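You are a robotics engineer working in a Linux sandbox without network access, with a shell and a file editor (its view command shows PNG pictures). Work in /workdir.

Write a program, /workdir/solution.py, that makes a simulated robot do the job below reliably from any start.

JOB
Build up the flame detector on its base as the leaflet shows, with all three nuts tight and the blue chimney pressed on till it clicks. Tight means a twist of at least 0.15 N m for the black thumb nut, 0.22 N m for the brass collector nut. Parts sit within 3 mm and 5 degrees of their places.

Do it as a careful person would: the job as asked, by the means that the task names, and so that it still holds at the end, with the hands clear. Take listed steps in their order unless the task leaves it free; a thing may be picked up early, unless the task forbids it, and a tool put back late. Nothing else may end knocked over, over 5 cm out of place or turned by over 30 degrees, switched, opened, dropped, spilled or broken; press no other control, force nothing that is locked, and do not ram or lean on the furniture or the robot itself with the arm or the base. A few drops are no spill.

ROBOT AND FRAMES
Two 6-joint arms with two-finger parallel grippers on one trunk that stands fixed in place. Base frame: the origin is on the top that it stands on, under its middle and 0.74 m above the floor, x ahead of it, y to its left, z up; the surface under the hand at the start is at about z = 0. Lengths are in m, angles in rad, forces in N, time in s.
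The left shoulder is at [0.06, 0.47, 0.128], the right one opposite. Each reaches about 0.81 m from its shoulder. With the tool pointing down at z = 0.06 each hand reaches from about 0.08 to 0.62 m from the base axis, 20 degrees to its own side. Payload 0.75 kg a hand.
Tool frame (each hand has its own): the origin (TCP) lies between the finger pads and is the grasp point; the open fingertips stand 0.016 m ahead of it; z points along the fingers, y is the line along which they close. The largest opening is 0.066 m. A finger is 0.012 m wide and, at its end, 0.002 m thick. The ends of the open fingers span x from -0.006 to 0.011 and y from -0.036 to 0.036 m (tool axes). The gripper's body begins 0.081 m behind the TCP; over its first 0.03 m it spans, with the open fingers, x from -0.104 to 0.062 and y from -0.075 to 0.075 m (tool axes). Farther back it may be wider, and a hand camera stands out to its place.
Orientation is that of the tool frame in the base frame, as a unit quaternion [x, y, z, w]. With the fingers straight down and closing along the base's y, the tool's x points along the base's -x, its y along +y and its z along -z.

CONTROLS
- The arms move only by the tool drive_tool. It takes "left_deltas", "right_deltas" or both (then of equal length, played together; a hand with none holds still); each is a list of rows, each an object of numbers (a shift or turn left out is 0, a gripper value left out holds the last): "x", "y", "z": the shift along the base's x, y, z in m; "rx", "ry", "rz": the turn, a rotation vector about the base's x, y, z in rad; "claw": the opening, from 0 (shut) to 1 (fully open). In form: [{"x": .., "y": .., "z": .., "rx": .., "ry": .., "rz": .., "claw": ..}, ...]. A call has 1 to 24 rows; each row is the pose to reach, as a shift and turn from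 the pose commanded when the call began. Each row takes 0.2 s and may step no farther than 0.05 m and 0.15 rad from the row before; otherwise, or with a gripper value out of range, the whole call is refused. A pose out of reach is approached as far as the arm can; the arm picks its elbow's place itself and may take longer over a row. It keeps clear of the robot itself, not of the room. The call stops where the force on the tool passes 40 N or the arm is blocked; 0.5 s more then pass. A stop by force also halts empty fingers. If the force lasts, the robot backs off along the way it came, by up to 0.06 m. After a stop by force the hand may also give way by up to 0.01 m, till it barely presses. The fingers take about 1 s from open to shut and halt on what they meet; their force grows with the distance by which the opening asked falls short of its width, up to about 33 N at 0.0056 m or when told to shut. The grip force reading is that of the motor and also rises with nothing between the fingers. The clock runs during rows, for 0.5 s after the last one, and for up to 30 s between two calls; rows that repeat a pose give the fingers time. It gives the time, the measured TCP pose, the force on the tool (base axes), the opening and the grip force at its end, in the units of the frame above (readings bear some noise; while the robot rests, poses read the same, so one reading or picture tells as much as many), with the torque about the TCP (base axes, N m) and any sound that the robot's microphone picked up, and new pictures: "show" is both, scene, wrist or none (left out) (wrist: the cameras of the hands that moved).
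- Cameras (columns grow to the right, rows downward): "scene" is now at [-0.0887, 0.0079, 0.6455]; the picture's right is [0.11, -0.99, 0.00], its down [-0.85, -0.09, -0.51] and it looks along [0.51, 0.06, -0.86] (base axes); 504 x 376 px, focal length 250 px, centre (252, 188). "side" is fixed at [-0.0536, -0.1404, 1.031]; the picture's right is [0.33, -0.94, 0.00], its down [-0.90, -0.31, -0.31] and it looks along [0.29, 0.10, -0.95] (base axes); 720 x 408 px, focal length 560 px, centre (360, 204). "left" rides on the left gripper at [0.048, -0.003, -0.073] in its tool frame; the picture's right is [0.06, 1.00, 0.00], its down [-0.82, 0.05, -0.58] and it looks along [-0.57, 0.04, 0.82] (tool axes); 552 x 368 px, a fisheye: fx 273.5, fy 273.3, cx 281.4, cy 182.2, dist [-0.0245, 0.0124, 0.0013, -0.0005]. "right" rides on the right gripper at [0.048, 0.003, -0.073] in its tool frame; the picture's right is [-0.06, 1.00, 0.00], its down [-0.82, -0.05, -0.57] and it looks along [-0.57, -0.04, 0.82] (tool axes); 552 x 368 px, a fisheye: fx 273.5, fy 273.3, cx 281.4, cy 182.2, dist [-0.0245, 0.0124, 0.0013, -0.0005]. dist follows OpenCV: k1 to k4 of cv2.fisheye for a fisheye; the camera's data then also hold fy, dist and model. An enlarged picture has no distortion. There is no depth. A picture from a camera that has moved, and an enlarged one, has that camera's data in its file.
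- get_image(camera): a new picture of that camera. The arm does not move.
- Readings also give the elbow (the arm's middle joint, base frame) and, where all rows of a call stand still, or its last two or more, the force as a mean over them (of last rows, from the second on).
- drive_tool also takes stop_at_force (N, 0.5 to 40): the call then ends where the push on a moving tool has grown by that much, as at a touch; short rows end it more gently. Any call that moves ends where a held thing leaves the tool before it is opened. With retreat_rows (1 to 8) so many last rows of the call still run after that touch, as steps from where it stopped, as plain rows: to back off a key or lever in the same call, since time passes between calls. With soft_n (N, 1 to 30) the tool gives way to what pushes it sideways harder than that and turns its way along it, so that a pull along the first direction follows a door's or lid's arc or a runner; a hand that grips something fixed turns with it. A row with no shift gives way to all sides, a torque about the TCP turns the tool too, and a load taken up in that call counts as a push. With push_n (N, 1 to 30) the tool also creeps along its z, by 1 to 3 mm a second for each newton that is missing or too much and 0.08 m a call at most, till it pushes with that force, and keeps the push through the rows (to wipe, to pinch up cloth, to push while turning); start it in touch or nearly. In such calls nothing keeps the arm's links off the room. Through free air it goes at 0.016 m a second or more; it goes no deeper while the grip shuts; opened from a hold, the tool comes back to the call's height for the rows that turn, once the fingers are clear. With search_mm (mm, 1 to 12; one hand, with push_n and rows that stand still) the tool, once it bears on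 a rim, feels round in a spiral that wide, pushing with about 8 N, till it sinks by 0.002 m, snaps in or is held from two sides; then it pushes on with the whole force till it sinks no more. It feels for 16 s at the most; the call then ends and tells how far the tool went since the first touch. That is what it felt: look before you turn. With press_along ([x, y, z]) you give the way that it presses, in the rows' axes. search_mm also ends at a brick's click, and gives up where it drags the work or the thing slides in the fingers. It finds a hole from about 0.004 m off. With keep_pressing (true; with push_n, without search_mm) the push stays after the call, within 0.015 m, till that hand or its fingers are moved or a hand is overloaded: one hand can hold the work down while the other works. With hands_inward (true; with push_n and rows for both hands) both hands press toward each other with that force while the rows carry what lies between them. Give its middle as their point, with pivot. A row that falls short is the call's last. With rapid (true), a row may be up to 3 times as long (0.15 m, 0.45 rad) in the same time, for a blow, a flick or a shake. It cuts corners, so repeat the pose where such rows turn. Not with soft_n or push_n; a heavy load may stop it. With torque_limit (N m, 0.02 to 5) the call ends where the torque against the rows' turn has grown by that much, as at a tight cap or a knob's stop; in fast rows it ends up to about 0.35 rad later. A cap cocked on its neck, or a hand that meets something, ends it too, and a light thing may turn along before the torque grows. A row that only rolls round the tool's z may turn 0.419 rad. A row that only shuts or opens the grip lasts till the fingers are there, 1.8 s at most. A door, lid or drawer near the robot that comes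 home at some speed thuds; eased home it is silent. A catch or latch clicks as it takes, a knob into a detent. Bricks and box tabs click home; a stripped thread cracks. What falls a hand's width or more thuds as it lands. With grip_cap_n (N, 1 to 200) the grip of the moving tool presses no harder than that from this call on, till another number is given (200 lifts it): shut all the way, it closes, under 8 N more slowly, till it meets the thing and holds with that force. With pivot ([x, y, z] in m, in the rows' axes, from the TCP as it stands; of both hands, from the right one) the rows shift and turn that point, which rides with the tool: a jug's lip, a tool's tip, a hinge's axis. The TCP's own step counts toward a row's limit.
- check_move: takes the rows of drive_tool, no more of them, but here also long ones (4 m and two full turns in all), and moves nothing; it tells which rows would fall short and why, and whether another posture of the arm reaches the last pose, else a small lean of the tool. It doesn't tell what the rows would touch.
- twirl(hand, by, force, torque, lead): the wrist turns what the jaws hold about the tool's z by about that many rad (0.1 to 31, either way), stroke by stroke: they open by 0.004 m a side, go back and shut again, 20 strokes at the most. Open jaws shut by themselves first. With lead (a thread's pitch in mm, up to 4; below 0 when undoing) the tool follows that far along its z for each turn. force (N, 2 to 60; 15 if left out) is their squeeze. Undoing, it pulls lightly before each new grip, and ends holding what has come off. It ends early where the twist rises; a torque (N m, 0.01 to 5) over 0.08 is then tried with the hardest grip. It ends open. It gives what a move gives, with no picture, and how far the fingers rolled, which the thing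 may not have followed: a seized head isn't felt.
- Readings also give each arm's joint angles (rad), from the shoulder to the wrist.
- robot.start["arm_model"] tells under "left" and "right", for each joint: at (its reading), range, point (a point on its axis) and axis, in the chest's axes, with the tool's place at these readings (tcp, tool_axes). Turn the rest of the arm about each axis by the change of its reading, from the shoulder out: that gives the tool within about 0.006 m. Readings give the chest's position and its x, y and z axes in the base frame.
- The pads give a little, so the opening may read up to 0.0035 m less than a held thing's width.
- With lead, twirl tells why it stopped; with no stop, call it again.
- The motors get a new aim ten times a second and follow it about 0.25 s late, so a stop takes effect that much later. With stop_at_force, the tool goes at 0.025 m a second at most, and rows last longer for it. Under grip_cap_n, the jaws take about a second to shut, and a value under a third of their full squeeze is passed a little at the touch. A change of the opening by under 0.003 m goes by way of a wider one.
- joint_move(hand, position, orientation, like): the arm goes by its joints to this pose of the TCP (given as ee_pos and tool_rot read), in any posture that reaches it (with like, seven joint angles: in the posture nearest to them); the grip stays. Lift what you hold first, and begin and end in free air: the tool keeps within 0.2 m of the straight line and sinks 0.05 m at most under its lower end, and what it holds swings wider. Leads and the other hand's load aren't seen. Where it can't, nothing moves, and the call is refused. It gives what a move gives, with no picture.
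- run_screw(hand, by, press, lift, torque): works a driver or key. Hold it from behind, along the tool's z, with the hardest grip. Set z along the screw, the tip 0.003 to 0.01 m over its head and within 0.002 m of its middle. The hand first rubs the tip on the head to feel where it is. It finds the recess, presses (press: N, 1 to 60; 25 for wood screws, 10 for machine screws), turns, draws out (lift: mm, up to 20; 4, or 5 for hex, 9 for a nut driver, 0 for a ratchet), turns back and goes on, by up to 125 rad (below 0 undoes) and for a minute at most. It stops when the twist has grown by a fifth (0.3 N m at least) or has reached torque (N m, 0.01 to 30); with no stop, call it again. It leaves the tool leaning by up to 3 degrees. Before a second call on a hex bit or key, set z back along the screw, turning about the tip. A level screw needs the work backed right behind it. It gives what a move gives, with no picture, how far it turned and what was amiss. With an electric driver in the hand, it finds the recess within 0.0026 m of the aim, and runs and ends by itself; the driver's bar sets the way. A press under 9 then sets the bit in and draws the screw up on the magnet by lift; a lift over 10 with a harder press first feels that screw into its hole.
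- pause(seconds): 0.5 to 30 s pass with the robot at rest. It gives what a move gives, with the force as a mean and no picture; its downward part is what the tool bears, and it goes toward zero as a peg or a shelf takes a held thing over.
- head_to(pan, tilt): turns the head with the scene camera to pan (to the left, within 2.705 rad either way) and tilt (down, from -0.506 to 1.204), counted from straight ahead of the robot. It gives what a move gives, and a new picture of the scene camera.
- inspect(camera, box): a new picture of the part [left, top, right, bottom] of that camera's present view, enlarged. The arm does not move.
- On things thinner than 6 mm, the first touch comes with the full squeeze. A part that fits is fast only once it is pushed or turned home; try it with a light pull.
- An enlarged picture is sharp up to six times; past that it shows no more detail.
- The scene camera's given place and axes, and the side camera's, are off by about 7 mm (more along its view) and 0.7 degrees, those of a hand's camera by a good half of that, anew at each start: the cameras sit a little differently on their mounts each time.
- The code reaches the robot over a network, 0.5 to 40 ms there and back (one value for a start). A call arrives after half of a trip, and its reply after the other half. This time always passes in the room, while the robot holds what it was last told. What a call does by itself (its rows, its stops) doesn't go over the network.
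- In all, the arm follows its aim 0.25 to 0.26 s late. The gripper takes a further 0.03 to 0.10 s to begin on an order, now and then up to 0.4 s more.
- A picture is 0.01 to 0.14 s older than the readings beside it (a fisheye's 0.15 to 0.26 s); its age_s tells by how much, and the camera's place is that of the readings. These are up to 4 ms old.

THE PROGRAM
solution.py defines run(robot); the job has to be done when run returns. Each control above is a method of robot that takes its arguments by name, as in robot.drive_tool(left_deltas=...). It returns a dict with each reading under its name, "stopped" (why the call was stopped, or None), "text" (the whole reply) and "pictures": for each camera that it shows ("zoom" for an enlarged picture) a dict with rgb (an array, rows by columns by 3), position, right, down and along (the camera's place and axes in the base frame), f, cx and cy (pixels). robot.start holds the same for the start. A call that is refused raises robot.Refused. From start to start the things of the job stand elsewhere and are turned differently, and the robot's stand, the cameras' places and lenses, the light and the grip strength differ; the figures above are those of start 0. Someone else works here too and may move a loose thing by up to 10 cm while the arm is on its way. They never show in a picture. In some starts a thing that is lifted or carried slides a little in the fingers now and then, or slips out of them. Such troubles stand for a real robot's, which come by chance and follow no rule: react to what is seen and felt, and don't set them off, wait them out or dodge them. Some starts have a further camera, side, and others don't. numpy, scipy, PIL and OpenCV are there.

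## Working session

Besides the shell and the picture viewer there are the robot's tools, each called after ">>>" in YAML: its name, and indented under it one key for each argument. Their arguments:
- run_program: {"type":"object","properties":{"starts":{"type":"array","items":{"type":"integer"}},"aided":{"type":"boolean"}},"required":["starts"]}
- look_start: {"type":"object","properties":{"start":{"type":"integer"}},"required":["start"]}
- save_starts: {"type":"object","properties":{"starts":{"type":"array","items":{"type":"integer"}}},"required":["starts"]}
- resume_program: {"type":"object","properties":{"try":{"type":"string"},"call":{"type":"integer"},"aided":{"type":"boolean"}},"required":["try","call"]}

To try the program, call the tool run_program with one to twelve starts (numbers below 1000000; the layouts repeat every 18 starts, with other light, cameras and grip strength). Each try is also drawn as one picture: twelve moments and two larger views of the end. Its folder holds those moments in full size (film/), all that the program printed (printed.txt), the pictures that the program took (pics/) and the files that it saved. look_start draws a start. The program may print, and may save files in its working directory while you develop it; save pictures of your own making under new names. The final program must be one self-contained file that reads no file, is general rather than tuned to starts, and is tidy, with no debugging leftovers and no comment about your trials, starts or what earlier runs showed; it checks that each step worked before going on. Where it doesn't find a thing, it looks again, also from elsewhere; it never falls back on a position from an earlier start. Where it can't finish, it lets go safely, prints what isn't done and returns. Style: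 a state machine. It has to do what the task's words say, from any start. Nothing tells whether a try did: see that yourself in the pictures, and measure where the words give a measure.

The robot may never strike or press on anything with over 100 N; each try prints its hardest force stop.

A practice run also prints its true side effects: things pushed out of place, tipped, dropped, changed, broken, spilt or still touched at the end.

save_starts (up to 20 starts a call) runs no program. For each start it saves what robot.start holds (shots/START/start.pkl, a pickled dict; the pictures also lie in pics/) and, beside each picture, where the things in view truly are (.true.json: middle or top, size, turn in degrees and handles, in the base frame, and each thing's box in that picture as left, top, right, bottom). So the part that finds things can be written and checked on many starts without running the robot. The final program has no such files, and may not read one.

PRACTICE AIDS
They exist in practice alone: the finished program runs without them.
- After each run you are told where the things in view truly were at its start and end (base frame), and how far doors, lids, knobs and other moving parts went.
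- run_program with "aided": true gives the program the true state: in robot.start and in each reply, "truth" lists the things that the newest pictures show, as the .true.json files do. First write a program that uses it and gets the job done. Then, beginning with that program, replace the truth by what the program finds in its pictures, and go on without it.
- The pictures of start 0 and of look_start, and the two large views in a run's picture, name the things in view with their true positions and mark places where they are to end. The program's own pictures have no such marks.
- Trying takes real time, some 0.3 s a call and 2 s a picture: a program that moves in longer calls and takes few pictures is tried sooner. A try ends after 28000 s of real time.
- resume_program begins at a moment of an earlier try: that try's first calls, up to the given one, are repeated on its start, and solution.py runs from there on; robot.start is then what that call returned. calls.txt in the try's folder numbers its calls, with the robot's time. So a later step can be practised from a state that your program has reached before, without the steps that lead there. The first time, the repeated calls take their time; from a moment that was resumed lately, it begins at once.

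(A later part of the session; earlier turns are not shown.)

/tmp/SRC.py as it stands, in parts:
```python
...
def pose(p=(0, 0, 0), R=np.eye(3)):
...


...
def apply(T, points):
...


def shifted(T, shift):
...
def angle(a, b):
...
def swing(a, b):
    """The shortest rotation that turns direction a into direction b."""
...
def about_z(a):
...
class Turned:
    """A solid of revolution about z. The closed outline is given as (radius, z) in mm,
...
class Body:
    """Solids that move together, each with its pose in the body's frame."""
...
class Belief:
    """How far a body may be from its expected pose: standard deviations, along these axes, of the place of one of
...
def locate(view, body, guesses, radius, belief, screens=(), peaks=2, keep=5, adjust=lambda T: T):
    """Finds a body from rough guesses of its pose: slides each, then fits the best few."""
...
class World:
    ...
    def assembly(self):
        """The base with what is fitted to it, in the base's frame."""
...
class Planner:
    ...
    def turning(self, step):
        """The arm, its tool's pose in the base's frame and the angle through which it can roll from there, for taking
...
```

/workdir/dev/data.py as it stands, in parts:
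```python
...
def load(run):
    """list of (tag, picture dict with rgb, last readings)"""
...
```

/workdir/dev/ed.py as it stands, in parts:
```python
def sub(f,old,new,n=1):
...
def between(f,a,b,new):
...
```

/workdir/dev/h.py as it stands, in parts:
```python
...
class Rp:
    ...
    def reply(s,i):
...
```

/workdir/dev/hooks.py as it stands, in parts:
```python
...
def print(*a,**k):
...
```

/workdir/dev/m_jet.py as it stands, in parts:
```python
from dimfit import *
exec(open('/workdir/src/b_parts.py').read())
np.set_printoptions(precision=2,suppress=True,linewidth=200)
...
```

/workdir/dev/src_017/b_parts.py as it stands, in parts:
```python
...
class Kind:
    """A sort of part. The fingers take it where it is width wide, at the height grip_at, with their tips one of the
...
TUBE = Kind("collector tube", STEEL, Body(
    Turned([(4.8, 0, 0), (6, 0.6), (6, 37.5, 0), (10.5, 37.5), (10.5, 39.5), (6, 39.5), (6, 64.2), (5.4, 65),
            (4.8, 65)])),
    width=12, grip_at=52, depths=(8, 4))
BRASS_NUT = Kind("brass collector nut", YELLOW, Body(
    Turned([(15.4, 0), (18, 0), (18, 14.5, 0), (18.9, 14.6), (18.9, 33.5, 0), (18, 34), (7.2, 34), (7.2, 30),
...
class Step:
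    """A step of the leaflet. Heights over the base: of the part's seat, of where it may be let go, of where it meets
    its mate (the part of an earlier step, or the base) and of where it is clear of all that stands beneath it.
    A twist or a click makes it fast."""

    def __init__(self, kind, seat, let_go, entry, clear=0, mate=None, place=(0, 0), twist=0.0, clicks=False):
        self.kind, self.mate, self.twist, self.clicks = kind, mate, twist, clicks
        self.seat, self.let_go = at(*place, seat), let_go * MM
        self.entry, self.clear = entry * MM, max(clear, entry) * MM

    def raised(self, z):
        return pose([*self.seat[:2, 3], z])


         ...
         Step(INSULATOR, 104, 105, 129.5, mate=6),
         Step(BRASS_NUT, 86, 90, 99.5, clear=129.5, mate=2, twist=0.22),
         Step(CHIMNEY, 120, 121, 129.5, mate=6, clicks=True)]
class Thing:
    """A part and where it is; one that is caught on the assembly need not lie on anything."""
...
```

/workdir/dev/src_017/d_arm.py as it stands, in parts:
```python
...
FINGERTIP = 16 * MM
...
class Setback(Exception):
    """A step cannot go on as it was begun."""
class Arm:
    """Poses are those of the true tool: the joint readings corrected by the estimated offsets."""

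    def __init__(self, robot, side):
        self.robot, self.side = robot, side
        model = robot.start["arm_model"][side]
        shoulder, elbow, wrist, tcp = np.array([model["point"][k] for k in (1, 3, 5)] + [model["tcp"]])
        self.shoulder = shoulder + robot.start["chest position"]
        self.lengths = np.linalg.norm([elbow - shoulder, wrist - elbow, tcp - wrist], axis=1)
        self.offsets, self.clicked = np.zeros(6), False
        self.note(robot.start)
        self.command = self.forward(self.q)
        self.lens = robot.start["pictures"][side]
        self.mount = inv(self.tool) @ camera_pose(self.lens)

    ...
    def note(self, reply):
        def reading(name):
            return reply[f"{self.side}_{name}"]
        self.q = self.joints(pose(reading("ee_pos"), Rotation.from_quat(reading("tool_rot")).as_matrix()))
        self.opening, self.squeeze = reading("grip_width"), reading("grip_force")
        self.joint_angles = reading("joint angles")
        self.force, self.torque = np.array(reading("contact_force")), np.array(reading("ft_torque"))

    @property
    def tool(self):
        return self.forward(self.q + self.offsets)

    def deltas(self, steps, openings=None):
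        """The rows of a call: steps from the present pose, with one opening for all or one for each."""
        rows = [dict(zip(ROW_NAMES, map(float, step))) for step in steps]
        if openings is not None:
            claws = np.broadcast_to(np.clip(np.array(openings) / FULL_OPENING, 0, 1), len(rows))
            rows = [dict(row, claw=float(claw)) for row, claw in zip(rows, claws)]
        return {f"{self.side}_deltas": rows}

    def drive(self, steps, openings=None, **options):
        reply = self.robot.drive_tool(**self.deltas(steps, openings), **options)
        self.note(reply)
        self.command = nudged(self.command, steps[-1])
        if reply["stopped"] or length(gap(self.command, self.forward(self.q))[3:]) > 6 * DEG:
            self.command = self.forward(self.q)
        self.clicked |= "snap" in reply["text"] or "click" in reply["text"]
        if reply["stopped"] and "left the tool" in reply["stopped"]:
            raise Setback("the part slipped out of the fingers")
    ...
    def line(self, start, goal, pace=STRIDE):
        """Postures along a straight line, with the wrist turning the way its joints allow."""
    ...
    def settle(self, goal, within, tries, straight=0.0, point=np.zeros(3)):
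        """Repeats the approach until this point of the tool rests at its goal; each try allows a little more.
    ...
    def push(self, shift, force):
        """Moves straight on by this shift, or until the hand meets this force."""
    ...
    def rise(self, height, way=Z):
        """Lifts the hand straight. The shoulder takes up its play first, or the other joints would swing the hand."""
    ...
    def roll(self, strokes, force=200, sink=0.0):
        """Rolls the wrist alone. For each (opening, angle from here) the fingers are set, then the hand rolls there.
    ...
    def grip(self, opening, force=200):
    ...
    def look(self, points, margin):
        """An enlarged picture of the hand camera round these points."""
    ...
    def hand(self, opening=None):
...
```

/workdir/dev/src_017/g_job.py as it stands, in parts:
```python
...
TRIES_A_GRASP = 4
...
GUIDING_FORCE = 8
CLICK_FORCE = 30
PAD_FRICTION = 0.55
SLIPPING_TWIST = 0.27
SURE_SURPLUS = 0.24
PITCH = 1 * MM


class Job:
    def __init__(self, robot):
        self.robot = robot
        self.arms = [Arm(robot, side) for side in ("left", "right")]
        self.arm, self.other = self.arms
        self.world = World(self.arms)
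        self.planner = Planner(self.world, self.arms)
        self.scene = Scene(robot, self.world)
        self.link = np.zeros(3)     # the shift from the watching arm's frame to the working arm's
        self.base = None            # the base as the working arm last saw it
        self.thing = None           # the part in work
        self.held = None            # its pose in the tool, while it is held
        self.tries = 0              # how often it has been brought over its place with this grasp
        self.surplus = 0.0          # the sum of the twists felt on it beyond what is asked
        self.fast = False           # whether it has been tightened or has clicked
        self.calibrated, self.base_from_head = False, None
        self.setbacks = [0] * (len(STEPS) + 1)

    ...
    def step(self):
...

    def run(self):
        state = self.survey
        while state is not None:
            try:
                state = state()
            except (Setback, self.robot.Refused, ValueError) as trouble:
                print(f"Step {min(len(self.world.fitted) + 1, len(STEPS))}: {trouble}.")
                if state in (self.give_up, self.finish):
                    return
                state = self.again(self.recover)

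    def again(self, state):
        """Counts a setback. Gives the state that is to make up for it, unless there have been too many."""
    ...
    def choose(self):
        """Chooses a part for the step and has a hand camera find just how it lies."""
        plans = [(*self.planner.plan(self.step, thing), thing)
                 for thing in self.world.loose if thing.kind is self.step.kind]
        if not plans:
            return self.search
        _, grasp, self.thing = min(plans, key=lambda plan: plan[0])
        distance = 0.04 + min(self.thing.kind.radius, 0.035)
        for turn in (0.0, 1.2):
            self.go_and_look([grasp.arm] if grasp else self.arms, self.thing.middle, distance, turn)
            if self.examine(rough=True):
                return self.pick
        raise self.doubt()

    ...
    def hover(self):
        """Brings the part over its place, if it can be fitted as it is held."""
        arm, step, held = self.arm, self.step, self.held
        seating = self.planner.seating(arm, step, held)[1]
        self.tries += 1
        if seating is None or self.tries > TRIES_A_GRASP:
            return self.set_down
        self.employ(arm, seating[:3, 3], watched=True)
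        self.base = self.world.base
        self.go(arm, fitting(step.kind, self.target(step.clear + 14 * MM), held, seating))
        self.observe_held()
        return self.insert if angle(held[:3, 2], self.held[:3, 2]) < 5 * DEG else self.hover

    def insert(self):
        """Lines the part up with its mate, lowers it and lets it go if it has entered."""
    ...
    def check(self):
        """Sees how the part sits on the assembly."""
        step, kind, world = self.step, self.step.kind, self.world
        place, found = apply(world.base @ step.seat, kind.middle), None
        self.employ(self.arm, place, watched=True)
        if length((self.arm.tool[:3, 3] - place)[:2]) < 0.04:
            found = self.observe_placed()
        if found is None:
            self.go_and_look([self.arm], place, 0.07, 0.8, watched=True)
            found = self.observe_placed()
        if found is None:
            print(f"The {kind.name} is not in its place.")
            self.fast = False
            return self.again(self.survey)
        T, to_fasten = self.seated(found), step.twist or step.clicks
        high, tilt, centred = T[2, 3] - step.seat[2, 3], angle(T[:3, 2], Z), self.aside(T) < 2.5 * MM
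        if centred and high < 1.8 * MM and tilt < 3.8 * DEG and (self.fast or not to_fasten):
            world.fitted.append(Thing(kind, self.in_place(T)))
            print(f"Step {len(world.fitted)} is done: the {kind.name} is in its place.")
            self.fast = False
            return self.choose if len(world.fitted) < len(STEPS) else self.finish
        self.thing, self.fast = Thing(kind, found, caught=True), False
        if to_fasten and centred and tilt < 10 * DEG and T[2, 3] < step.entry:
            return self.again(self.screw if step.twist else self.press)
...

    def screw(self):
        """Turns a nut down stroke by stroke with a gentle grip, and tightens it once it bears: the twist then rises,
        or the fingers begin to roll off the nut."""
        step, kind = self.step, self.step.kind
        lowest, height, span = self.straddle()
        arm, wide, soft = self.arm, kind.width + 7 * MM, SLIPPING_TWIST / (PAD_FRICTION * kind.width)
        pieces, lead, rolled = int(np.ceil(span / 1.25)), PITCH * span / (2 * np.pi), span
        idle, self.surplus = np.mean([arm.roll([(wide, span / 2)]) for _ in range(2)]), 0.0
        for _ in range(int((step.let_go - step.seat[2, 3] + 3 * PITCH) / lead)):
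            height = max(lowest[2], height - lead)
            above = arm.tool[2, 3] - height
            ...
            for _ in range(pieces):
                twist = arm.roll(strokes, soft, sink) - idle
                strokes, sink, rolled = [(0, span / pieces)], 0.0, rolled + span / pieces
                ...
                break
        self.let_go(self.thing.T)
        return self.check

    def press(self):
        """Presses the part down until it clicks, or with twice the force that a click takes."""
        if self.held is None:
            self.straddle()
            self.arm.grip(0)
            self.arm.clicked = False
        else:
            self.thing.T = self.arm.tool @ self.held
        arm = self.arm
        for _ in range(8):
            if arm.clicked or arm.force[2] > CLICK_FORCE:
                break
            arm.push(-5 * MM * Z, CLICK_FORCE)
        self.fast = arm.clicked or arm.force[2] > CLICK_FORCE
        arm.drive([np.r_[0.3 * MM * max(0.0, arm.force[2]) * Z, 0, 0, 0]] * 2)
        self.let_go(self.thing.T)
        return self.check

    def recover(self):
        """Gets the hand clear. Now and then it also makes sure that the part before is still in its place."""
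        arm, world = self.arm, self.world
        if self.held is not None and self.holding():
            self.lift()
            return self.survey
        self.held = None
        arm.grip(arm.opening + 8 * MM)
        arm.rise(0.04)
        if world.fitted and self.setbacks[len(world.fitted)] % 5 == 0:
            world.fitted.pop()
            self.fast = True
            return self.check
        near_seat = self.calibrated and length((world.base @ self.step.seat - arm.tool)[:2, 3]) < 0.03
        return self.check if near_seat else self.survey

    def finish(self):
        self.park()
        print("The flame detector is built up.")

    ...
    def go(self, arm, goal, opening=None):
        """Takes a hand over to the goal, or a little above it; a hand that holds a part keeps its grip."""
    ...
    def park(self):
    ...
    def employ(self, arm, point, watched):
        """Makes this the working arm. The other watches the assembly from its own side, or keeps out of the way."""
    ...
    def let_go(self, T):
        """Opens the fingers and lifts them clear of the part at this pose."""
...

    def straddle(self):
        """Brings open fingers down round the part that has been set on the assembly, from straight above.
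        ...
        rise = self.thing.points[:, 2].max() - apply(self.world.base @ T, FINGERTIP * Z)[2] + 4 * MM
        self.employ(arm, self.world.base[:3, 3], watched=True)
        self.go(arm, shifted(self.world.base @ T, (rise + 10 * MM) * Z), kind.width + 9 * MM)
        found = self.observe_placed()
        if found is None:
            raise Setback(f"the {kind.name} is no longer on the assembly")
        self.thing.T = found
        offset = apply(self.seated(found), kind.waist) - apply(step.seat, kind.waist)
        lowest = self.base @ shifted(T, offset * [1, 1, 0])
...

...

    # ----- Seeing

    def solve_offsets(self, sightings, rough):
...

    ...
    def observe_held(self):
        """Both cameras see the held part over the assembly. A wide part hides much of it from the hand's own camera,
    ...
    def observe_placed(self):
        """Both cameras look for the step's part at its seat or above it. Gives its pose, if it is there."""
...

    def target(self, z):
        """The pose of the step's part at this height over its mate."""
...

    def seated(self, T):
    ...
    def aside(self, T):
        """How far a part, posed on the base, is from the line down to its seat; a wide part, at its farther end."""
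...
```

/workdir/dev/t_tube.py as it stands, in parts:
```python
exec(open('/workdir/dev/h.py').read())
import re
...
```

```bash
cd /workdir; tail -32 runs/014_start23/trace.txt | cut -c1-230; python3 - <<'E'
import pickle
L=pickle.load(open('/workdir/runs/017_start39/log.pkl','rb'))
print({k:v for k,v in L[552][2].items() if k not in('truth',)})
print({k:v for k,v in L[556][2].items() if k not in('truth',)})
E
grep -n "roll\|tighten" runs/017_start39/trace.txt | tail -36 | cut -c1-200
```

```text
516 plan 0.0 right lean 0 tool [-0.0, -0.0, -1.0] open 35 cpu 0.1
518 exam blue chimney True 0.83 mid [ 251.9 -261.8   23.5] tilt 0 moved [ 2.5  0.4 -0.1] err [-5.1 -0.8 -0.5] tilt 0
518 == PICK 9 right t 1659.5
518 plan 0.0 right lean 0 tool [0.0, -0.0, -1.0] open 35 cpu 0.1
520 exam blue chimney True 0.74 mid [ 251.6 -261.6   23.8] tilt 0 moved [-0.4  0.2  0.2] err [-5.4 -0.6 -0.2] tilt 0
521   settle calls 1 miss [-0.8  0.2 -0.8] [ 0.1  0.3 -0.3]
522   push [  0.1  -0.  -22.8] went [ -1.4   0.5 -22.5] F [ 0.1 -0.4  2.1] w 35.1 [] TRUE [   6.8 -219.9    6. ] yaw -89 tilt 0 base [254. -41.] -91
524   rise 25 went [-0.7 -1.8 25.1] w 19.0 []
524 == CARRY 9 right t 1683.1
525 in hand 0.73 held [ 1.4 -0.   7.5] axis [ 0.3 -0.2] change [-0.7  0.  -1.9] [-0.2 -0.4  0. ] w 19.0
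525 == HOVER 9 right t 1683.1
530 obs [0.56, 0.63, (0.56, 0.64)] p [  5.7   3.3 148.2] tilt 1.3 yaw 0.2 change [ 0.  -0.1  0.4] [0.1 0.  0. ] TRUE [  5.9   4.1 148. ] yaw -77 tilt 1 base [254. -41.] -91
530 == INSERT 9 right t 1689.6
531   settle calls 1 miss [-0.1  0.9 -0.8] [-0.   0.1 -0.1]
535 obs [0.57, 0.65, (0.59, 0.64)] p [  0.2  -0.3 133.2] tilt 0.5 yaw 0.3 change [ 0.   0.  -0.1] [-0.  0. -0.] TRUE [  0.   0. 133.] yaw -77 tilt 1 base [254. -41.] -91
536   settle calls 1 miss [-0.5  0.1  0.1] [ 0.1  0.1 -0. ]
537   push [  0.   -0.  -13.4] went [ -0.5   0.1 -12.1] F [-0.3 -0.8  2.5] w 18.3 [] TRUE [ -0.   1. 121.] yaw -77 tilt 0 base [254. -41.] -91
541 obs [0.57, 0.62, (0.59, 0.59)] p [  0.    0.6 121. ] tilt 0.1 yaw 0.1 change [ 0.  0. -0.] [-0.  0. -0.] TRUE [ -0.   1. 120.] yaw -77 tilt 0 base [254. -41.] -91
541 == PRESS 9 right t 1717.0
542   push [-0. -0. -5.] went [-0.3 -0.  -1.5] F [-0.8 -1.6 11. ] w 18.3 [] TRUE [ -0.   1. 120.] yaw -77 tilt 0 base [254. -41.] -91
543   push [-0. -0. -5.] went [-0. -0. -0.] F [-1.1 -3.9 17.7] w 18.3 [] TRUE [ -0.   1. 120.] yaw -77 tilt 0 base [254. -41.] -91
544   push [-0. -0. -5.] went [-0.  -0.1 -0.1] F [-1.6 -5.2 21.5] w 18.3 [] TRUE [ -0.   1. 120.] yaw -77 tilt 0 base [254. -41.] -91
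545   push [-0. -0. -5.] went [ 0.3  0.7 -2.2] F [-1.9 -5.  22.2] w 18.3 [] TRUE [ -0.   1. 120.] yaw -76 tilt 0 base [254. -41.] -91
546   push [-0. -0. -5.] went [ 0.4  0.6 -3.1] F [-0.7 -4.3 25.2] w 18.3 [] TRUE [ -0.   1. 120.] yaw -76 tilt 0 base [254. -41.] -91
547   push [-0. -0. -5.] went [-0.1 -0.  -0. ] F [-2.9 -6.4 32.7] w 18.3 [] TRUE [ -0.   1. 120.] yaw -76 tilt 0 base [254. -41.] -91
550   rise 44 went [ 0.7 -4.3 33.4] w 28.2 []
551 == CHECK 9 right t 1750.5
555 placed [0.57, 0.64, (0.58, 0.7)] p [ -0.3   0.3 120.1] tilt 0.3 yaw 0.1 TRUE [ -0.   1. 120.] yaw -75 tilt 0 base [254. -41.] -91
555 ## Step 10 is done: the blue chimney is in its place.
555 == FINISH 10 right t 1750.5
558 ## The flame detector is built up.
558 ## calls 559 wall 4377 cpu 258
{'stopped': None, 'text': "t: 1156.5\nleft_ee_pos: [0.1137, 0.2767, 0.1611]\nleft_tool_rot: [0.542, 0.813, -0.15, 0.149]\nleft_contact_force: [-0.3, -0.2, -0.1]\nleft_mean force: [-0.1, -0.06, -0.23]\nleft_ft_torque: [0.0, -0.04, 0.04]\nleft_grip_width: 0.0662\nleft_grip_force: 0.2\nleft_joint angles: [1.248, -0.824, 0.0, 2.503, 0.061, 1.04, 0.051]\nleft_elbow: [0.0035, 0.6377, 0.3748]\nright_ee_pos: [0.2079, 0.0131, 0.148]\nright_tool_rot: [0.017, 0.997, 0.0, -0.078]\nright_contact_force: [0.7, 2.1, -0.6]\nright_mean force: [1.39, 3.61, 0.43]\nright_ft_torque: [0.14, -0.02, 0.01]\nright_grip_width: 0.0276\nright_grip_force: 0.0\nright_joint angles: [1.215, 0.583, 0.0, 0.99, 0.15, 1.621, 1.253]\nright_elbow: [0.135, -0.2677, 0.3463]\nright joints allow a turn about the tool's z of: [1.745, -4.189]\nchest position: [-0.0, -0.0001, 0.128]\nchest axes: [[1.0, 0.0, 0.0], [0.0, 1.0, 0.0], [0.0, 0.0, 1.0]]\nhead pan, tilt: [-0.002, 1.08]\nheard: pop", 't': 1156.5, 'left_ee_pos': [0.1137, 0.2767, 0.1611], 'left_tool_rot':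 [0.542, 0.813, -0.15, 0.149], 'left_contact_force': [-0.3, -0.2, -0.1], 'left_mean force': [-0.1, -0.06, -0.23], 'left_ft_torque': [0.0, -0.04, 0.04], 'left_grip_width': 0.0662, 'left_grip_force': 0.2, 'left_joint angles': [1.248, -0.824, 0.0, 2.503, 0.061, 1.04, 0.051], 'left_elbow': [0.0035, 0.6377, 0.3748], 'right_ee_pos': [0.2079, 0.0131, 0.148], 'right_tool_rot': [0.017, 0.997, 0.0, -0.078], 'right_contact_force': [0.7, 2.1, -0.6], 'right_mean force': [1.39, 3.61, 0.43], 'right_ft_torque': [0.14, -0.02, 0.01], 'right_grip_width': 0.0276, 'right_grip_force': 0.0, 'right_joint angles': [1.215, 0.583, 0.0, 0.99, 0.15, 1.621, 1.253], 'right_elbow': [0.135, -0.2677, 0.3463], "right joints allow a turn about the tool's z of": [1.745, -4.189], 'chest position': [-0.0, -0.0001, 0.128], 'chest axes': [[1.0, 0.0, 0.0], [0.0, 1.0, 0.0], [0.0, 0.0, 1.0]], 'head pan, tilt': [-0.002, 1.08], 'heard': 'pop', 'pictures': {}}
{'stopped': None, 'text': '7.44 times; it has an f, cx and cy of its own', '7.44 times; it has an f, cx and cy of its own': '', 'pictures': {'zoom': {'position': array([0.1726, 0.0153, 0.2848]), 'right': array([0.0971, 0.9953, 0.0058]), 'down': array([ 0.8931, -0.0896,  0.4407]), 'along': array([ 0.4392, -0.0377, -0.8976]), 'f': 2033.8, 'cx': 302.6, 'cy': 694.9, 'age_s': 0.206}}}
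218:318   roll [(0, 0.03)] M 0.22 w 20.3 tcp [ 7.2 49.6 69.4] F [-0.3 -1.   3.3] g 33 [] TRUE [ 8. 48. 48.] yaw -27 tilt 0 base [205.  10.] -90
219:319   roll [(0, 0.03)] M 0.18 w 20.3 tcp [ 7.3 49.6 69.5] F [-1.   0.6  0. ] g 33 [] TRUE [ 8. 48. 48.] yaw -28 tilt 0 base [205.  10.] -90
220:320   roll [(0, 0.04)] M 0.28 w 20.4 tcp [ 7.2 49.7 69.4] F [-1.5  1.1  0.6] g 33 [] TRUE [ 8. 48. 48.] yaw -29 tilt 0 base [205.  10.] -90
221:321   roll [(0, 0.03)] M 0.26 w 20.4 tcp [ 7.3 49.7 69.5] F [ 0.2 -1.   0.4] g 33 [] TRUE [ 8. 48. 48.] yaw -30 tilt 0 base [205.  10.] -90
222:321   tighten rolled 0.33 fast True idle 0.03
323:483   roll [(45, 1.31)] M 0.03 w 44.9 tcp [ -0.3   0.3 123.7] F [-0.1 -2.   0.2] g 0 [] TRUE [ 0.  0. 90.] yaw 11 tilt 0 base [205.  10.] -90
324:484   roll [(45, 1.31)] M 0.04 w 44.9 tcp [ -1.1   0.4 122.6] F [0.6 2.9 0.9] g 0 [] TRUE [ 0.  0. 90.] yaw 11 tilt 0 base [205.  10.] -90
325:485   roll [(45, -2.62), (0, -1.75)] M 0.04 w 36.5 tcp [  0.5   0.8 121.6] F [ 0.8 -0.9  0.5] g 12 [] TRUE [ 0.  0. 90.] yaw -39 tilt 0 base [205.  10.] -90
326:486   roll [(0, 0.87)] M 0.05 w 36.5 tcp [  1.    0.6 121.5] F [2.  5.  3.8] g 12 [] TRUE [ 0.  0. 90.] yaw -88 tilt 0 base [205.  10.] -90
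327:487   roll [(0, 0.87)] M 0.03 w 36.5 tcp [  1.2   0.4 121.3] F [ 0.9 -0.5 -0.8] g 12 [] TRUE [ 0.  0. 90.] yaw 222 tilt 0 base [205.  10.] -90
328:488   roll [(45, -2.62), (0, -1.75)] M 0.04 w 36.5 tcp [  0.4   1.3 121. ] F [ 1.8  3.1 -0.1] g 13 [] TRUE [ 0.  0. 89.] yaw 172 tilt 0 base [205.  10.] -90
329:489   roll [(0, 0.87)] M 0.04 w 36.6 tcp [  1.2   0.8 120.9] F [0.3 1.7 0.2] g 12 [] TRUE [ 0.  0. 89.] yaw 122 tilt 0 base [205.  10.] -90
330:490   roll [(0, 0.87)] M 0.03 w 36.6 tcp [  1.2   0.5 120.6] F [-0.4 -1.  -0.5] g 12 [] TRUE [ 0.  0. 89.] yaw 72 tilt 0 base [205.  10.] -90
331:491   roll [(45, -2.62), (0, -1.75)] M 0.05 w 36.6 tcp [  0.2   0.9 120.4] F [1.9 4.8 1.8] g 13 [] TRUE [ 0.  0. 89.] yaw 23 tilt 0 base [205.  10.] -90
332:492   roll [(0, 0.87)] M 0.05 w 36.6 tcp [  0.7   0.8 120.2] F [ 1.5 -0.8  0.3] g 13 [] TRUE [ 0.  0. 89.] yaw -28 tilt 0 base [205.  10.] -90
333:493   roll [(0, 0.87)] M 0.04 w 36.6 tcp [  1.    0.5 120. ] F [ 0.7  0.3 -0.3] g 13 [] TRUE [ 0.  0. 88.] yaw -77 tilt 0 base [205.  10.] -90
334:494   roll [(45, -2.62), (0, -1.75)] M 0.06 w 36.6 tcp [  0.2   1.2 119.2] F [1.  3.  0.3] g 13 [] TRUE [ 0.  0. 88.] yaw 233 tilt 0 base [205.  10.] -90
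335:495   roll [(0, 0.87)] M 0.05 w 36.6 tcp [  1.    1.  119.2] F [ 2.4  3.8 -0.5] g 13 [] TRUE [ 0.  0. 88.] yaw 183 tilt 0 base [205.  10.] -90
336:496   roll [(0, 0.87)] M 0.05 w 36.6 tcp [  1.3   0.2 119.1] F [ 0.5 -0.8 -0.4] g 13 [] TRUE [ 0.  0. 88.] yaw 133 tilt 0 base [205.  10.] -90
337:497   roll [(45, -2.62), (0, -1.75)] M 0.07 w 36.6 tcp [  0.6   1.1 118.9] F [1.2 1.9 0.5] g 13 [] TRUE [ 0.  0. 88.] yaw 83 tilt 0 base [205.  10.] -90
338:498   roll [(0, 0.87)] M 0.05 w 36.6 tcp [  1.1   0.7 118.7] F [ 1.4  2.1 -1. ] g 12 [] TRUE [ 0.  0. 87.] yaw 33 tilt 0 base [205.  10.] -90
339:499   roll [(0, 0.87)] M 0.02 w 36.6 tcp [  1.4   0.2 118.5] F [1.9 4.5 1.2] g 13 [] TRUE [ 0.  0. 87.] yaw -17 tilt 0 base [205.  10.] -90
340:500   roll [(45, -2.62), (0, -1.75)] M 0.05 w 36.6 tcp [  0.6   0.4 118.3] F [ 1.1  0.5 -0.1] g 13 [] TRUE [ 0.  0. 87.] yaw -67 tilt 0 base [205.  10.] -90
341:501   roll [(0, 0.87)] M 0.06 w 36.6 tcp [  0.8   0.3 118.3] F [2.  2.7 0.1] g 13 [] TRUE [ 0.  0. 87.] yaw 243 tilt 0 base [205.  10.] -90
342:502   roll [(0, 0.87)] M 0.06 w 36.6 tcp [  0.9   0.  118.2] F [1.  1.3 0.3] g 13 [] TRUE [ 0.  0. 87.] yaw 193 tilt 0 base [205.  10.] -90
343:503   roll [(45, -2.62), (0, -1.75)] M 0.07 w 36.6 tcp [  0.5   0.5 118.2] F [1.7 2.  0. ] g 12 [] TRUE [ 0.  0. 86.] yaw 143 tilt 0 base [205.  10.] -90
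344:504   roll [(0, 0.87)] M 0.07 w 36.6 tcp [  1.    0.4 118.1] F [ 1.3  1.5 -0.2] g 12 [] TRUE [ 0.  0. 86.] yaw 93 tilt 0 base [205.  10.] -90
345:505   roll [(0, 0.87)] M 0.04 w 36.6 tcp [  1.1  -0.1 117.9] F [ 1.3  0.9 -0.4] g 12 [] TRUE [ 0.  0. 86.] yaw 43 tilt 0 base [205.  10.] -90
346:506   roll [(45, -2.62), (0, -1.75)] M 0.20 w 37.0 tcp [  1.1  -0.5 117.8] F [ 0.5 -3.8 -0.7] g 15 [] TRUE [ 0.  0. 86.] yaw 2 tilt 0 base [205.  10.] -90
347:507   roll [(45, -0.87), (0, -0.87)] M -0.02 w 37.0 tcp [ -0.1   0.7 117.8] F [ 1.2  1.9 -0.6] g 33 [] TRUE [ 0.  0. 86.] yaw 2 tilt 0 base [205.  10.] -90
348:508   roll [(0, 0.1)] M 0.12 w 36.8 tcp [ -0.2   0.8 117.8] F [1.9 5.5 0.1] g 33 [] TRUE [ 0.  0. 86.] yaw 2 tilt 0 base [205.  10.] -90
349:509   roll [(0, 0.09)] M 0.18 w 35.9 tcp [  0.1   0.6 117.8] F [ 1.1  3.6 -0.3] g 33 [] TRUE [ 0.  0. 86.] yaw 1 tilt 0 base [205.  10.] -90
350:510   roll [(0, 0.07)] M 0.32 w 36.0 tcp [  0.1   0.7 117.8] F [ 2.4  4.4 -0.3] g 33 [] TRUE [ 0.  0. 86.] yaw 0 tilt 0 base [205.  10.] -90
351:511   roll [(0, 0.03)] M 0.35 w 36.0 tcp [  0.1   0.8 117.9] F [ 1.9  5.1 -0.6] g 33 [] TRUE [ 0.  0. 86.] yaw -1 tilt 0 base [205.  10.] -90
352:512   roll [(0, 0.03)] M 0.34 w 36.0 tcp [  0.1   0.8 117.8] F [2.9 5.2 0.1] g 33 [] TRUE [ 0.  0. 86.] yaw -2 tilt 0 base [205.  10.] -90
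353:512   tighten rolled 0.31 fast True idle 0.03
```

```bash
cd /workdir && head -5 runs/018_start39/calls.txt | cut -c1-250; sed -n '40,50p;70,86p' runs/018_start39/calls.txt | cut -c1-160; echo; sed -n '40,50p;70,86p' runs/017_start39/calls.txt | cut -c1-160; wc -l runs/018_start39/calls.txt; grep -n "exam" runs/017_start39/trace.txt | cut -c1-150
```

```text
1 1.0 s drive_tool
2 5.9 s drive_tool
3 10.0 s drive_tool
4 11.1 s head_to
5 11.1 s inspect
40 84.4 s inspect
41 89.0 s check_move
42 92.7 s drive_tool
43 97.6 s drive_tool
44 97.6 s inspect
45 100.2 s drive_tool
46 105.3 s drive_tool
47 106.7 s drive_tool
48 108.4 s drive_tool
49 108.4 s inspect
50 110.4 s drive_tool
70 135.0 s inspect
71 135.0 s inspect
72 135.1 s inspect
73 135.1 s inspect
74 143.9 s drive_tool
75 143.9 s inspect
76 146.9 s check_move
77 151.1 s drive_tool
78 151.1 s inspect
79 153.7 s drive_tool
80 156.6 s drive_tool
81 158.3 s drive_tool
82 160.0 s drive_tool
83 160.0 s inspect
84 160.9 s drive_tool
85 165.8 s drive_tool
86 165.8 s inspect

40 84.3 s inspect
41 89.0 s check_move
42 92.6 s drive_tool
43 97.5 s drive_tool
44 97.5 s inspect
45 100.2 s drive_tool
46 105.2 s drive_tool
47 106.6 s drive_tool
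48 108.3 s drive_tool
49 108.3 s inspect
50 110.3 s drive_tool
70 138.0 s inspect
71 138.0 s inspect
72 138.0 s inspect
73 138.0 s inspect
74 146.9 s drive_tool
75 146.9 s inspect
76 149.9 s check_move
77 154.1 s drive_tool
78 154.1 s inspect
79 156.6 s drive_tool
80 159.5 s drive_tool
81 161.1 s drive_tool
82 162.8 s drive_tool
83 162.8 s inspect
84 163.8 s drive_tool
85 168.7 s drive_tool
86 168.7 s inspect
594 runs/018_start39/calls.txt
8:40 exam flame jet True 0.51 mid [320.9 283.4  14.8] tilt 1 moved [ 3.6 -1.7 -4.8] err [ 0.9  1.4 -5.2] tilt 0
11:44 exam flame jet True 0.50 mid [316.1 285.4  19.9] tilt 1 moved [-4.   1.4  4.2] err [-3.9  3.4 -0.1] tilt 0
31:75 exam red gasket True 0.87 mid [171.5 316.4  20.3] tilt 0 moved [1.1 1.  1.6] err [-2.5  3.4  1.3] tilt 0
34:78 exam red gasket True 0.82 mid [171.2 316.   19.8] tilt 0 moved [-0.3 -0.4 -0.5] err [-2.8  3.   0.8] tilt 0
54:101 exam detector housing True 0.37 mid [ 96.7 114.4  29.3] tilt 7 moved [1.1 1.9 3.1] err [-3.3  5.4  3.3] tilt 0
57:105 exam detector housing True 0.60 mid [ 95.2 111.8  27.3] tilt 1 moved [-0.9  0.4 -0.1] err [-4.8  2.8  1.3] tilt 0
78:132 exam black thumb nut True 0.67 mid [ 249.6 -227.9   17.5] tilt 0 moved [-1.9  3.   0.6] err [-1.4  3.1  0.5] tilt 0
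81:135 exam black thumb nut True 0.62 mid [ 249.5 -227.7   17.3] tilt 0 moved [-0.1  0.2 -0.3] err [-1.5  3.3  0.3] tilt 0
155:233 exam black thumb nut True 0.66 mid [ 274.1 -359.1    7.5] tilt 1 moved [-2.5  4.6  0.5] err [-0.9  1.9  0.5] tilt 0
158:237 exam black thumb nut True 0.64 mid [ 273.9 -358.9    7.6] tilt 0 moved [-0.1  0.2  0.1] err [-1.1  2.1  0.6] tilt 0
230:331 exam white insulator True 0.76 mid [   7.2 -213.7    7.6] tilt 1 moved [0.4 2.8 1.5] err [-2.8  4.3  1.6] tilt 0
233:334 exam white insulator True 0.64 mid [   6.8 -213.7    7.5] tilt 0 moved [-0.4  0.  -0.2] err [-3.2  4.3  1.5] tilt 0
253:367 exam collector tube True 0.61 mid [ 318.5 -138.8   33. ] tilt 1 moved [-1.5  1.5  0.8] err [-0.5  3.2  0. ] tilt 0
256:370 exam collector tube True 0.71 mid [ 318.  -138.6   32.8] tilt 0 moved [-0.5  0.3 -0.3] err [-1.   3.4 -0.2] tilt 0
276:401 exam white insulator True 0.79 mid [ 321.3 -310.     6.3] tilt 0 moved [-3.5  4.4  0.1] err [-1.7  3.   0.3] tilt 0
279:405 exam white insulator True 0.66 mid [ 321.3 -309.7    6.6] tilt 0 moved [-0.   0.4  0.3] err [-1.7  3.3  0.6] tilt 0
299:437 exam brass collector nut True 0.30 mid [ 159.7 -258.6   28.6] tilt 10 moved [0.6 6.2 1.4] err [-0.3  6.4  1.6] tilt 0
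302:440 exam brass collector nut True 0.74 mid [ 158.3 -262.1   28.1] tilt 0 moved [-0.7 -0.1 -0.2] err [-1.7  2.9  1.1] tilt 0
360:522 exam blue chimney True 0.44 mid [ 172.8 -374.6   13.2] tilt 9 moved [ 1.9  6.  -0.9] err [ 1.8  3.4 -0.8] tilt 0
363:525 exam blue chimney True 0.74 mid [ 170.7 -375.9   14.6] tilt 1 moved [ 0.1  0.7 -0.4] err [-0.3  2.1  0.6] tilt 0
```

```bash
cd /workdir && sed -n 288,306p src/g_job.py && grep -n "SEEN\b.*=\|LIKELY.*=\|SURE\b.*=" src/*.py | head -3 && cat dev/ed.py && grep -n "clicked" src/*.py dev/hooks.py dev/h.py
```

```text
    def recover(self):
        """Gets the hand clear. Now and then it also makes sure that the part before is still in its place."""
        arm, world = self.arm, self.world
        if self.held is not None and self.holding():
            self.lift()
            return self.survey
        self.held = None
        arm.grip(arm.opening + 8 * MM)
        arm.rise(0.04)
        if world.fitted and self.setbacks[len(world.fitted)] % 5 == 0:
            world.fitted.pop()
            self.fast = True
            return self.check
        near_seat = self.calibrated and length((world.base @ self.step.seat - arm.tool)[:2, 3]) < 0.03
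        return self.check if near_seat else self.survey

    def finish(self):
        self.park()
src/f_scene.py:14:LIKELY, SEEN, SURE = 0.2, 0.3, 0.5
def sub(f,old,new,n=1):
    p='/workdir/src/'+f; s=open(p).read(); assert s.count(old)>=1,('missing',f,old[:60]); assert n!=1 or s.count(old)==1,('many',f,old[:60]); open(p,'w').write(s.replace(old,new))
def between(f,a,b,new):
    p='/workdir/src/'+f; s=open(p).read(); i=s.index(a); j=s.index(b,i); open(p,'w').write(s[:i]+new+s[j:])
src/d_arm.py:60:        self.offsets, self.clicked = np.zeros(6), False
src/d_arm.py:113:        self.clicked |= "snap" in reply["text"] or "click" in reply["text"]
src/g_job.py:34:        self.fast = False           # whether it has been tightened or has clicked
src/g_job.py:193:        arm.clicked = False
src/g_job.py:276:            self.arm.clicked = False
src/g_job.py:281:            if arm.clicked or arm.force[2] > CLICK_FORCE:
src/g_job.py:284:        self.fast = arm.clicked or arm.force[2] > CLICK_FORCE
```

```bash
cd /workdir && cat > /tmp/e.py <<'E'
import sys; sys.path.insert(0,'/workdir/dev')
from ed import *
sub('d_arm.py','''    def __init__(self, robot, side):
        self.robot, self.side = robot, side
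''','''    def __init__(self, robot, side, sounds):
        self.robot, self.side, self.sounds = robot, side, sounds
''')
sub('d_arm.py','''        self.offsets, self.clicked = np.zeros(6), False
''','''        self.offsets = np.zeros(6)
''')
sub('d_arm.py','''        self.clicked |= "snap" in reply["text"] or "click" in reply["text"]
''','')
sub('d_arm.py','''np.array(reading("ft_torque"))
''','''np.array(reading("ft_torque"))
        self.sounds.extend(re.findall("snap|click|pop", str(reply.get("heard"))))
''')
sub('b_parts.py','''BRASS_NUT = Kind(''','''TUBE_END = Body(Turned([(4.8, -10, 0), (6, -10, 0), (6, -0.8), (5.4, 0), (4.8, 0)]))
BRASS_NUT = Kind(''')
sub('b_parts.py','''    A twist or a click makes it fast."""

    def __init__(self, kind, seat, let_go, entry, clear=0, mate=None, place=(0, 0), twist=0.0, clicks=False):
        self.kind, self.mate, self.twist, self.clicks = kind, mate, twist, clicks
''','''    A twist or a click makes it fast. The nut that clamps the tube leaves the tube's end standing clear."""

    def __init__(self, kind, seat, let_go, entry, clear=0, mate=None, place=(0, 0), twist=0.0, clicks=False,
                 clamps=False):
        self.kind, self.mate, self.twist, self.clicks, self.clamps = kind, mate, twist, clicks, clamps
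''')
sub('b_parts.py','mate=2, twist=0.22),','mate=2, twist=0.22, clamps=True),')
g='g_job.py'
sub(g,'''PITCH = 1 * MM
''','''PITCH = 1 * MM
LOOSE = 2.2 * MM
IN_LINE = 0.18 * MM
''')
sub(g,'''        self.robot = robot
        self.arms = [Arm(robot, side) for side in ("left", "right")]
''','''        self.robot, self.sounds = robot, []
        self.arms = [Arm(robot, side, self.sounds) for side in ("left", "right")]
''')
sub(g,'''        self.calibrated, self.base_from_head = False, None
''','''        self.in_line = False        # whether the tube has been centred in the brass nut
        self.presses = 0
        self.calibrated, self.base_from_head = False, None
''')
sub(g,'''    def run(self):
        state = self.survey
''','''    @property
    def clicked(self):
        """Whether the last thing heard of the chimney was its click, and not the pop with which it comes loose."""
        return self.sounds[-1:] not in ([], ["pop"])

    @property
    def blocked(self):
        """Whether the step has to wait for the tube to be centred."""
        return self.step.clicks and not self.in_line

    def run(self):
        state = self.survey
''')
sub(g,'''        """Chooses a part for the step and has a hand camera find just how it lies."""
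''','''        """Chooses a part for the step and has a hand camera find just how it lies."""
        if self.blocked:
            return self.loosen
''')
sub(g,'if seating is None or self.tries > TRIES_A_GRASP:','if seating is None or self.tries > TRIES_A_GRASP or self.blocked:')
sub(g,'''        arm.clicked = False
        for _ in range(3):''','''        self.sounds.clear()
        for _ in range(3):''')
sub(g,'''                break
        self.observe_held()
        T = self.seated(arm.tool @ self.held)
''','''                break
        if step.clicks and self.clicked:
            return self.press
        self.observe_held()
        T = self.seated(arm.tool @ self.held)
''')
sub(g,'''        high, tilt, centred = T[2, 3] - step.seat[2, 3], angle(T[:3, 2], Z), self.aside(T) < 2.5 * MM
        if centred and high < 1.8 * MM and tilt < 3.8 * DEG and (self.fast or not to_fasten):''',
'''        high, tilt, centred = T[2, 3] - step.seat[2, 3], angle(T[:3, 2], Z), self.aside(T) < 2.5 * MM
        fast = self.clicked if step.clicks else self.fast or not step.twist
        if centred and high < 1.8 * MM and tilt < 3.8 * DEG and fast:''')
sub(g,'''        T, to_fasten = self.seated(found), step.twist or step.clicks
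''','''        T, to_fasten = self.seated(found), step.twist or step.clicks and not self.blocked
''')
sub(g,'''        or the fingers begin to roll off the nut."""''','''        or the fingers begin to roll off the nut. The nut that clamps the tube is left loose till that is centred."""''')
sub(g,'''        for _ in range(int((step.let_go - step.seat[2, 3] + 3 * PITCH) / lead)):
''','''        to_centre, way = step.clamps and not self.in_line, step.let_go - step.seat[2, 3]
        way = min(way, (self.seated(self.thing.T) - step.seat)[2, 3]) - LOOSE if to_centre else way + 3 * PITCH
        for _ in range(int(way / lead)):
''')
between(g,'''        self.let_go(self.thing.T)
        return self.check

    def press(self):''','''    def recover(self):''','''        self.let_go(self.thing.T)
        return self.centre if to_centre and not self.fast else self.check

    def centre(self):
        """Nudges the tube to the middle of the brass nut, along two lines in turn. The chimney, which goes over the
        tube, stays clicked on the nut only if the two are in line."""
        arm, T, span = self.planner.turning(self.step)
        before = np.inf
        for turn in (0, min(span, np.pi / 2)) * 4:
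            self.look_down(arm, shifted(T, 0.035 * Z) @ pose(R=about_z(turn)))
            off = self.observe_tube()
            if max(abs(off), abs(before)) < IN_LINE:
                break
            before = self.nudge(np.sign(off)) if abs(off) > IN_LINE else off
        self.in_line = True
        return self.screw

    def loosen(self):
        """Undoes the brass nut so that the tube can be centred: short strokes with the hardest grip free it."""
        nut = self.world.fitted.pop()
        self.thing = Thing(nut.kind, self.world.base @ nut.T, caught=True)
        span, wide = min(self.straddle()[2], 1.2), nut.kind.width + 7 * MM
        if not any(self.arm.roll([(wide, 0.2), (0, 0)]) > -0.6 * self.step.twist for _ in range(3)):
            print(f"The {nut.kind.name} does not come loose.")
            self.world.fitted.append(nut)
            return self.give_up
        for _ in range(int(2 * np.pi * LOOSE / PITCH / span)):
            self.arm.roll([(wide, span), (0, 0)], gentle_grip(nut.kind))
        self.let_go(self.thing.T)
        return self.centre

    def press(self):
        """Presses the part down until it clicks, or with twice the force that a click takes. If it fails to stay
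        clicked twice over, the tube is not in line."""
        if self.held is None:
            self.straddle()
            self.arm.grip(0)
        else:
            self.thing.T = self.arm.tool @ self.held
        arm = self.arm
        for _ in range(8):
            if self.clicked or arm.force[2] > CLICK_FORCE:
                break
            arm.push(-5 * MM * Z, CLICK_FORCE)
        arm.drive([np.r_[0.3 * MM * max(0.0, arm.force[2]) * Z, 0, 0, 0]] * 2)
        self.let_go(self.thing.T)
        self.presses += 1
        self.in_line = self.clicked or self.presses % 2 == 1
        return self.check

''')
sub(g,'''        arm, wide, soft = self.arm, kind.width + 7 * MM, SLIPPING_TWIST / (PAD_FRICTION * kind.width)
''','''        arm, wide = self.arm, kind.width + 7 * MM
''')
sub(g,'arm.roll(strokes, soft, sink)','arm.roll(strokes, gentle_grip(kind), sink)')
sub(g,'''class Job:
''','''def gentle_grip(kind):
    """The squeeze with which the fingers slip on a nut before they turn the base along."""
    return SLIPPING_TWIST / (PAD_FRICTION * kind.width)


class Job:
''')
sub(g,'''        self.park()
        print("The flame detector is built up.")
''','''        self.park()
        if not self.clicked:
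            self.world.fitted.pop()
            return self.again(self.check)
        print("The flame detector is built up.")
        return None
''')
sub(g,'''        self.employ(arm, self.world.base[:3, 3], watched=True)
        self.go(arm, shifted(self.world.base @ T, (rise + 10 * MM) * Z), kind.width + 9 * MM)
        found = self.observe_placed()
        if found is None:
            raise Setback(f"the {kind.name} is no longer on the assembly")
        self.thing.T = found
        offset = apply(self.seated(found), kind.waist)''','''        self.look_down(arm, shifted(T, (rise + 10 * MM) * Z))
        offset = apply(self.seated(self.thing.T), kind.waist)''')
sub(g,'''    def straddle(self):''','''    def look_down(self, arm, T):
        """Takes an open hand to this pose on the base, to find the part that has been set on the assembly."""
        self.employ(arm, self.world.base[:3, 3], watched=True)
        self.go(arm, self.world.base @ T, self.step.kind.width + 9 * MM)
        found = self.observe_placed()
        if found is None:
            raise Setback(f"the {self.step.kind.name} is no longer on the assembly")
        self.thing.T = found

    def straddle(self):''')
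sub(g,'''    # ----- Seeing
''','''    def nudge(self, side):
        """With the hand still, the finger on this side pushes the tube's end back, a little farther each time, until
        the tube is left in the middle of the brass nut. Gives how far off it is then."""
        arm, top, wide = self.arm, 2 * BRASS_NUT.middle, BRASS_NUT.width + 9 * MM
        upright = swing(arm.tool[:3, 2], -self.base[:3, 2]) @ arm.tool[:3, :3]
        goal = pose(apply(self.thing.T, top), upright) @ inv(at(3, 2.5 * side, FINGERTIP / MM + 2.5))
        arm.settle(shifted(goal, 6 * MM * Z), 0.7 * MM, 4)
        arm.push(-Z * (arm.tool[2, 3] - goal[2, 3]), GUIDING_FORCE)
        off = side * self.observe_tube()
        aim = off + 0.6 * MM
        while off > IN_LINE / 2 and aim > -1.6 * MM:
            aim -= 0.7 * off + 0.1 * MM
            arm.grip(TUBE.width + 2 * (side * apply(inv(arm.tool) @ self.thing.T, top)[1] + aim))
            arm.grip(wide)
            off = side * self.observe_tube()
        arm.rise(0.015)
        return side * off

    # ----- Seeing
''')
sub(g,'''    def target(self, z):''','''    def observe_tube(self):
        """How far the tube's end is from the middle of the brass nut, along the line on which the fingers close."""
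        arm, T = self.arm, self.thing.T
        end = pose((self.step.clear - self.seated(T)[2, 3]) * Z)
        view = arm.look(apply(T, BRASS_NUT.points), 3 * MM)
        nut = locate(view, BRASS_NUT.body, [T], 2 * MM, Belief(MM, 0.4 * DEG), [arm.hand(), (TUBE_END, T @ end)], 1)
        tube = locate(view, TUBE_END, [nut.T @ end], 1.5 * MM, Belief(np.array([1, 1, 0.5]) * MM, 0.05 * DEG),
                      [arm.hand(), (BRASS_NUT.body, nut.T)])
        if min(nut.support, tube.support) < SEEN:
            raise Setback("the tube is not to be seen in the brass nut")
        self.thing.T = nut.T
        return gap(nut.T @ end, tube.T)[:3] @ arm.tool[:3, 1]

    def target(self, z):''')
E
python3 /tmp/e.py && python3 dev/unused.py; awk 'length>120' src/*.py; sed -n 1,75p src/g_job.py
```

```text
unused []
undefined set()
nearly_from_the_top 1177 {'arm'}
edges 250 {'eye'}
edges 300 {'eye', 'spacing'}


# ---------------------------------------------------------------------------
# The job as a state machine: each state is a method that gives the next one
# ---------------------------------------------------------------------------

SETBACKS_A_STEP = 14
TRIES_A_GRASP = 4
BASE_CORNERS = grid([-0.04, 0.04], [-0.07, 0.07], [0.03])
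SEARCH_PLACES = np.vstack([grid([0.13, 0.33], [-0.11, 0.11, -0.31, 0.31], [0]), grid([0.02], [-0.2, 0.2], [0])])
ABOUT_THERE = Belief(4 * MM, 1.5 * DEG)
GUIDING_FORCE = 8
CLICK_FORCE = 30
PAD_FRICTION = 0.55
SLIPPING_TWIST = 0.27
SURE_SURPLUS = 0.24
PITCH = 1 * MM
LOOSE = 2.2 * MM
IN_LINE = 0.18 * MM


def gentle_grip(kind):
    """The squeeze with which the fingers slip on a nut before they turn the base along."""
    return SLIPPING_TWIST / (PAD_FRICTION * kind.width)


class Job:
    def __init__(self, robot):
        self.robot, self.sounds = robot, []
        self.arms = [Arm(robot, side, self.sounds) for side in ("left", "right")]
        self.arm, self.other = self.arms
        self.world = World(self.arms)
        self.planner = Planner(self.world, self.arms)
        self.scene = Scene(robot, self.world)
        self.link = np.zeros(3)     # the shift from the watching arm's frame to the working arm's
        self.base = None            # the base as the working arm last saw it
        self.thing = None           # the part in work
        self.held = None            # its pose in the tool, while it is held
        self.tries = 0              # how often it has been brought over its place with this grasp
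        self.surplus = 0.0          # the sum of the twists felt on it beyond what is asked
        self.fast = False           # whether it has been tightened or has clicked
        self.in_line = False        # whether the tube has been centred in the brass nut
        self.presses = 0
        self.calibrated, self.base_from_head = False, None
        self.setbacks = [0] * (len(STEPS) + 1)

    @property
    def step(self):
        return STEPS[len(self.world.fitted)]

    @property
    def clicked(self):
        """Whether the last thing heard of the chimney was its click, and not the pop with which it comes loose."""
        return self.sounds[-1:] not in ([], ["pop"])

    @property
    def blocked(self):
        """Whether the step has to wait for the tube to be centred."""
        return self.step.clicks and not self.in_line

    def run(self):
        state = self.survey
        while state is not None:
            try:
                state = state()
            except (Setback, self.robot.Refused, ValueError) as trouble:
                print(f"Step {min(len(self.world.fitted) + 1, len(STEPS))}: {trouble}.")
                if state in (self.give_up, self.finish):
                    return
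                state = self.again(self.recover)

    def again(self, state):
        """Counts a setback. Gives the state that is to make up for it, unless there have been too many."""
        self.setbacks[len(self.world.fitted)] += 1
        return state if self.setbacks[len(self.world.fitted)] <= SETBACKS_A_STEP else self.give_up
```

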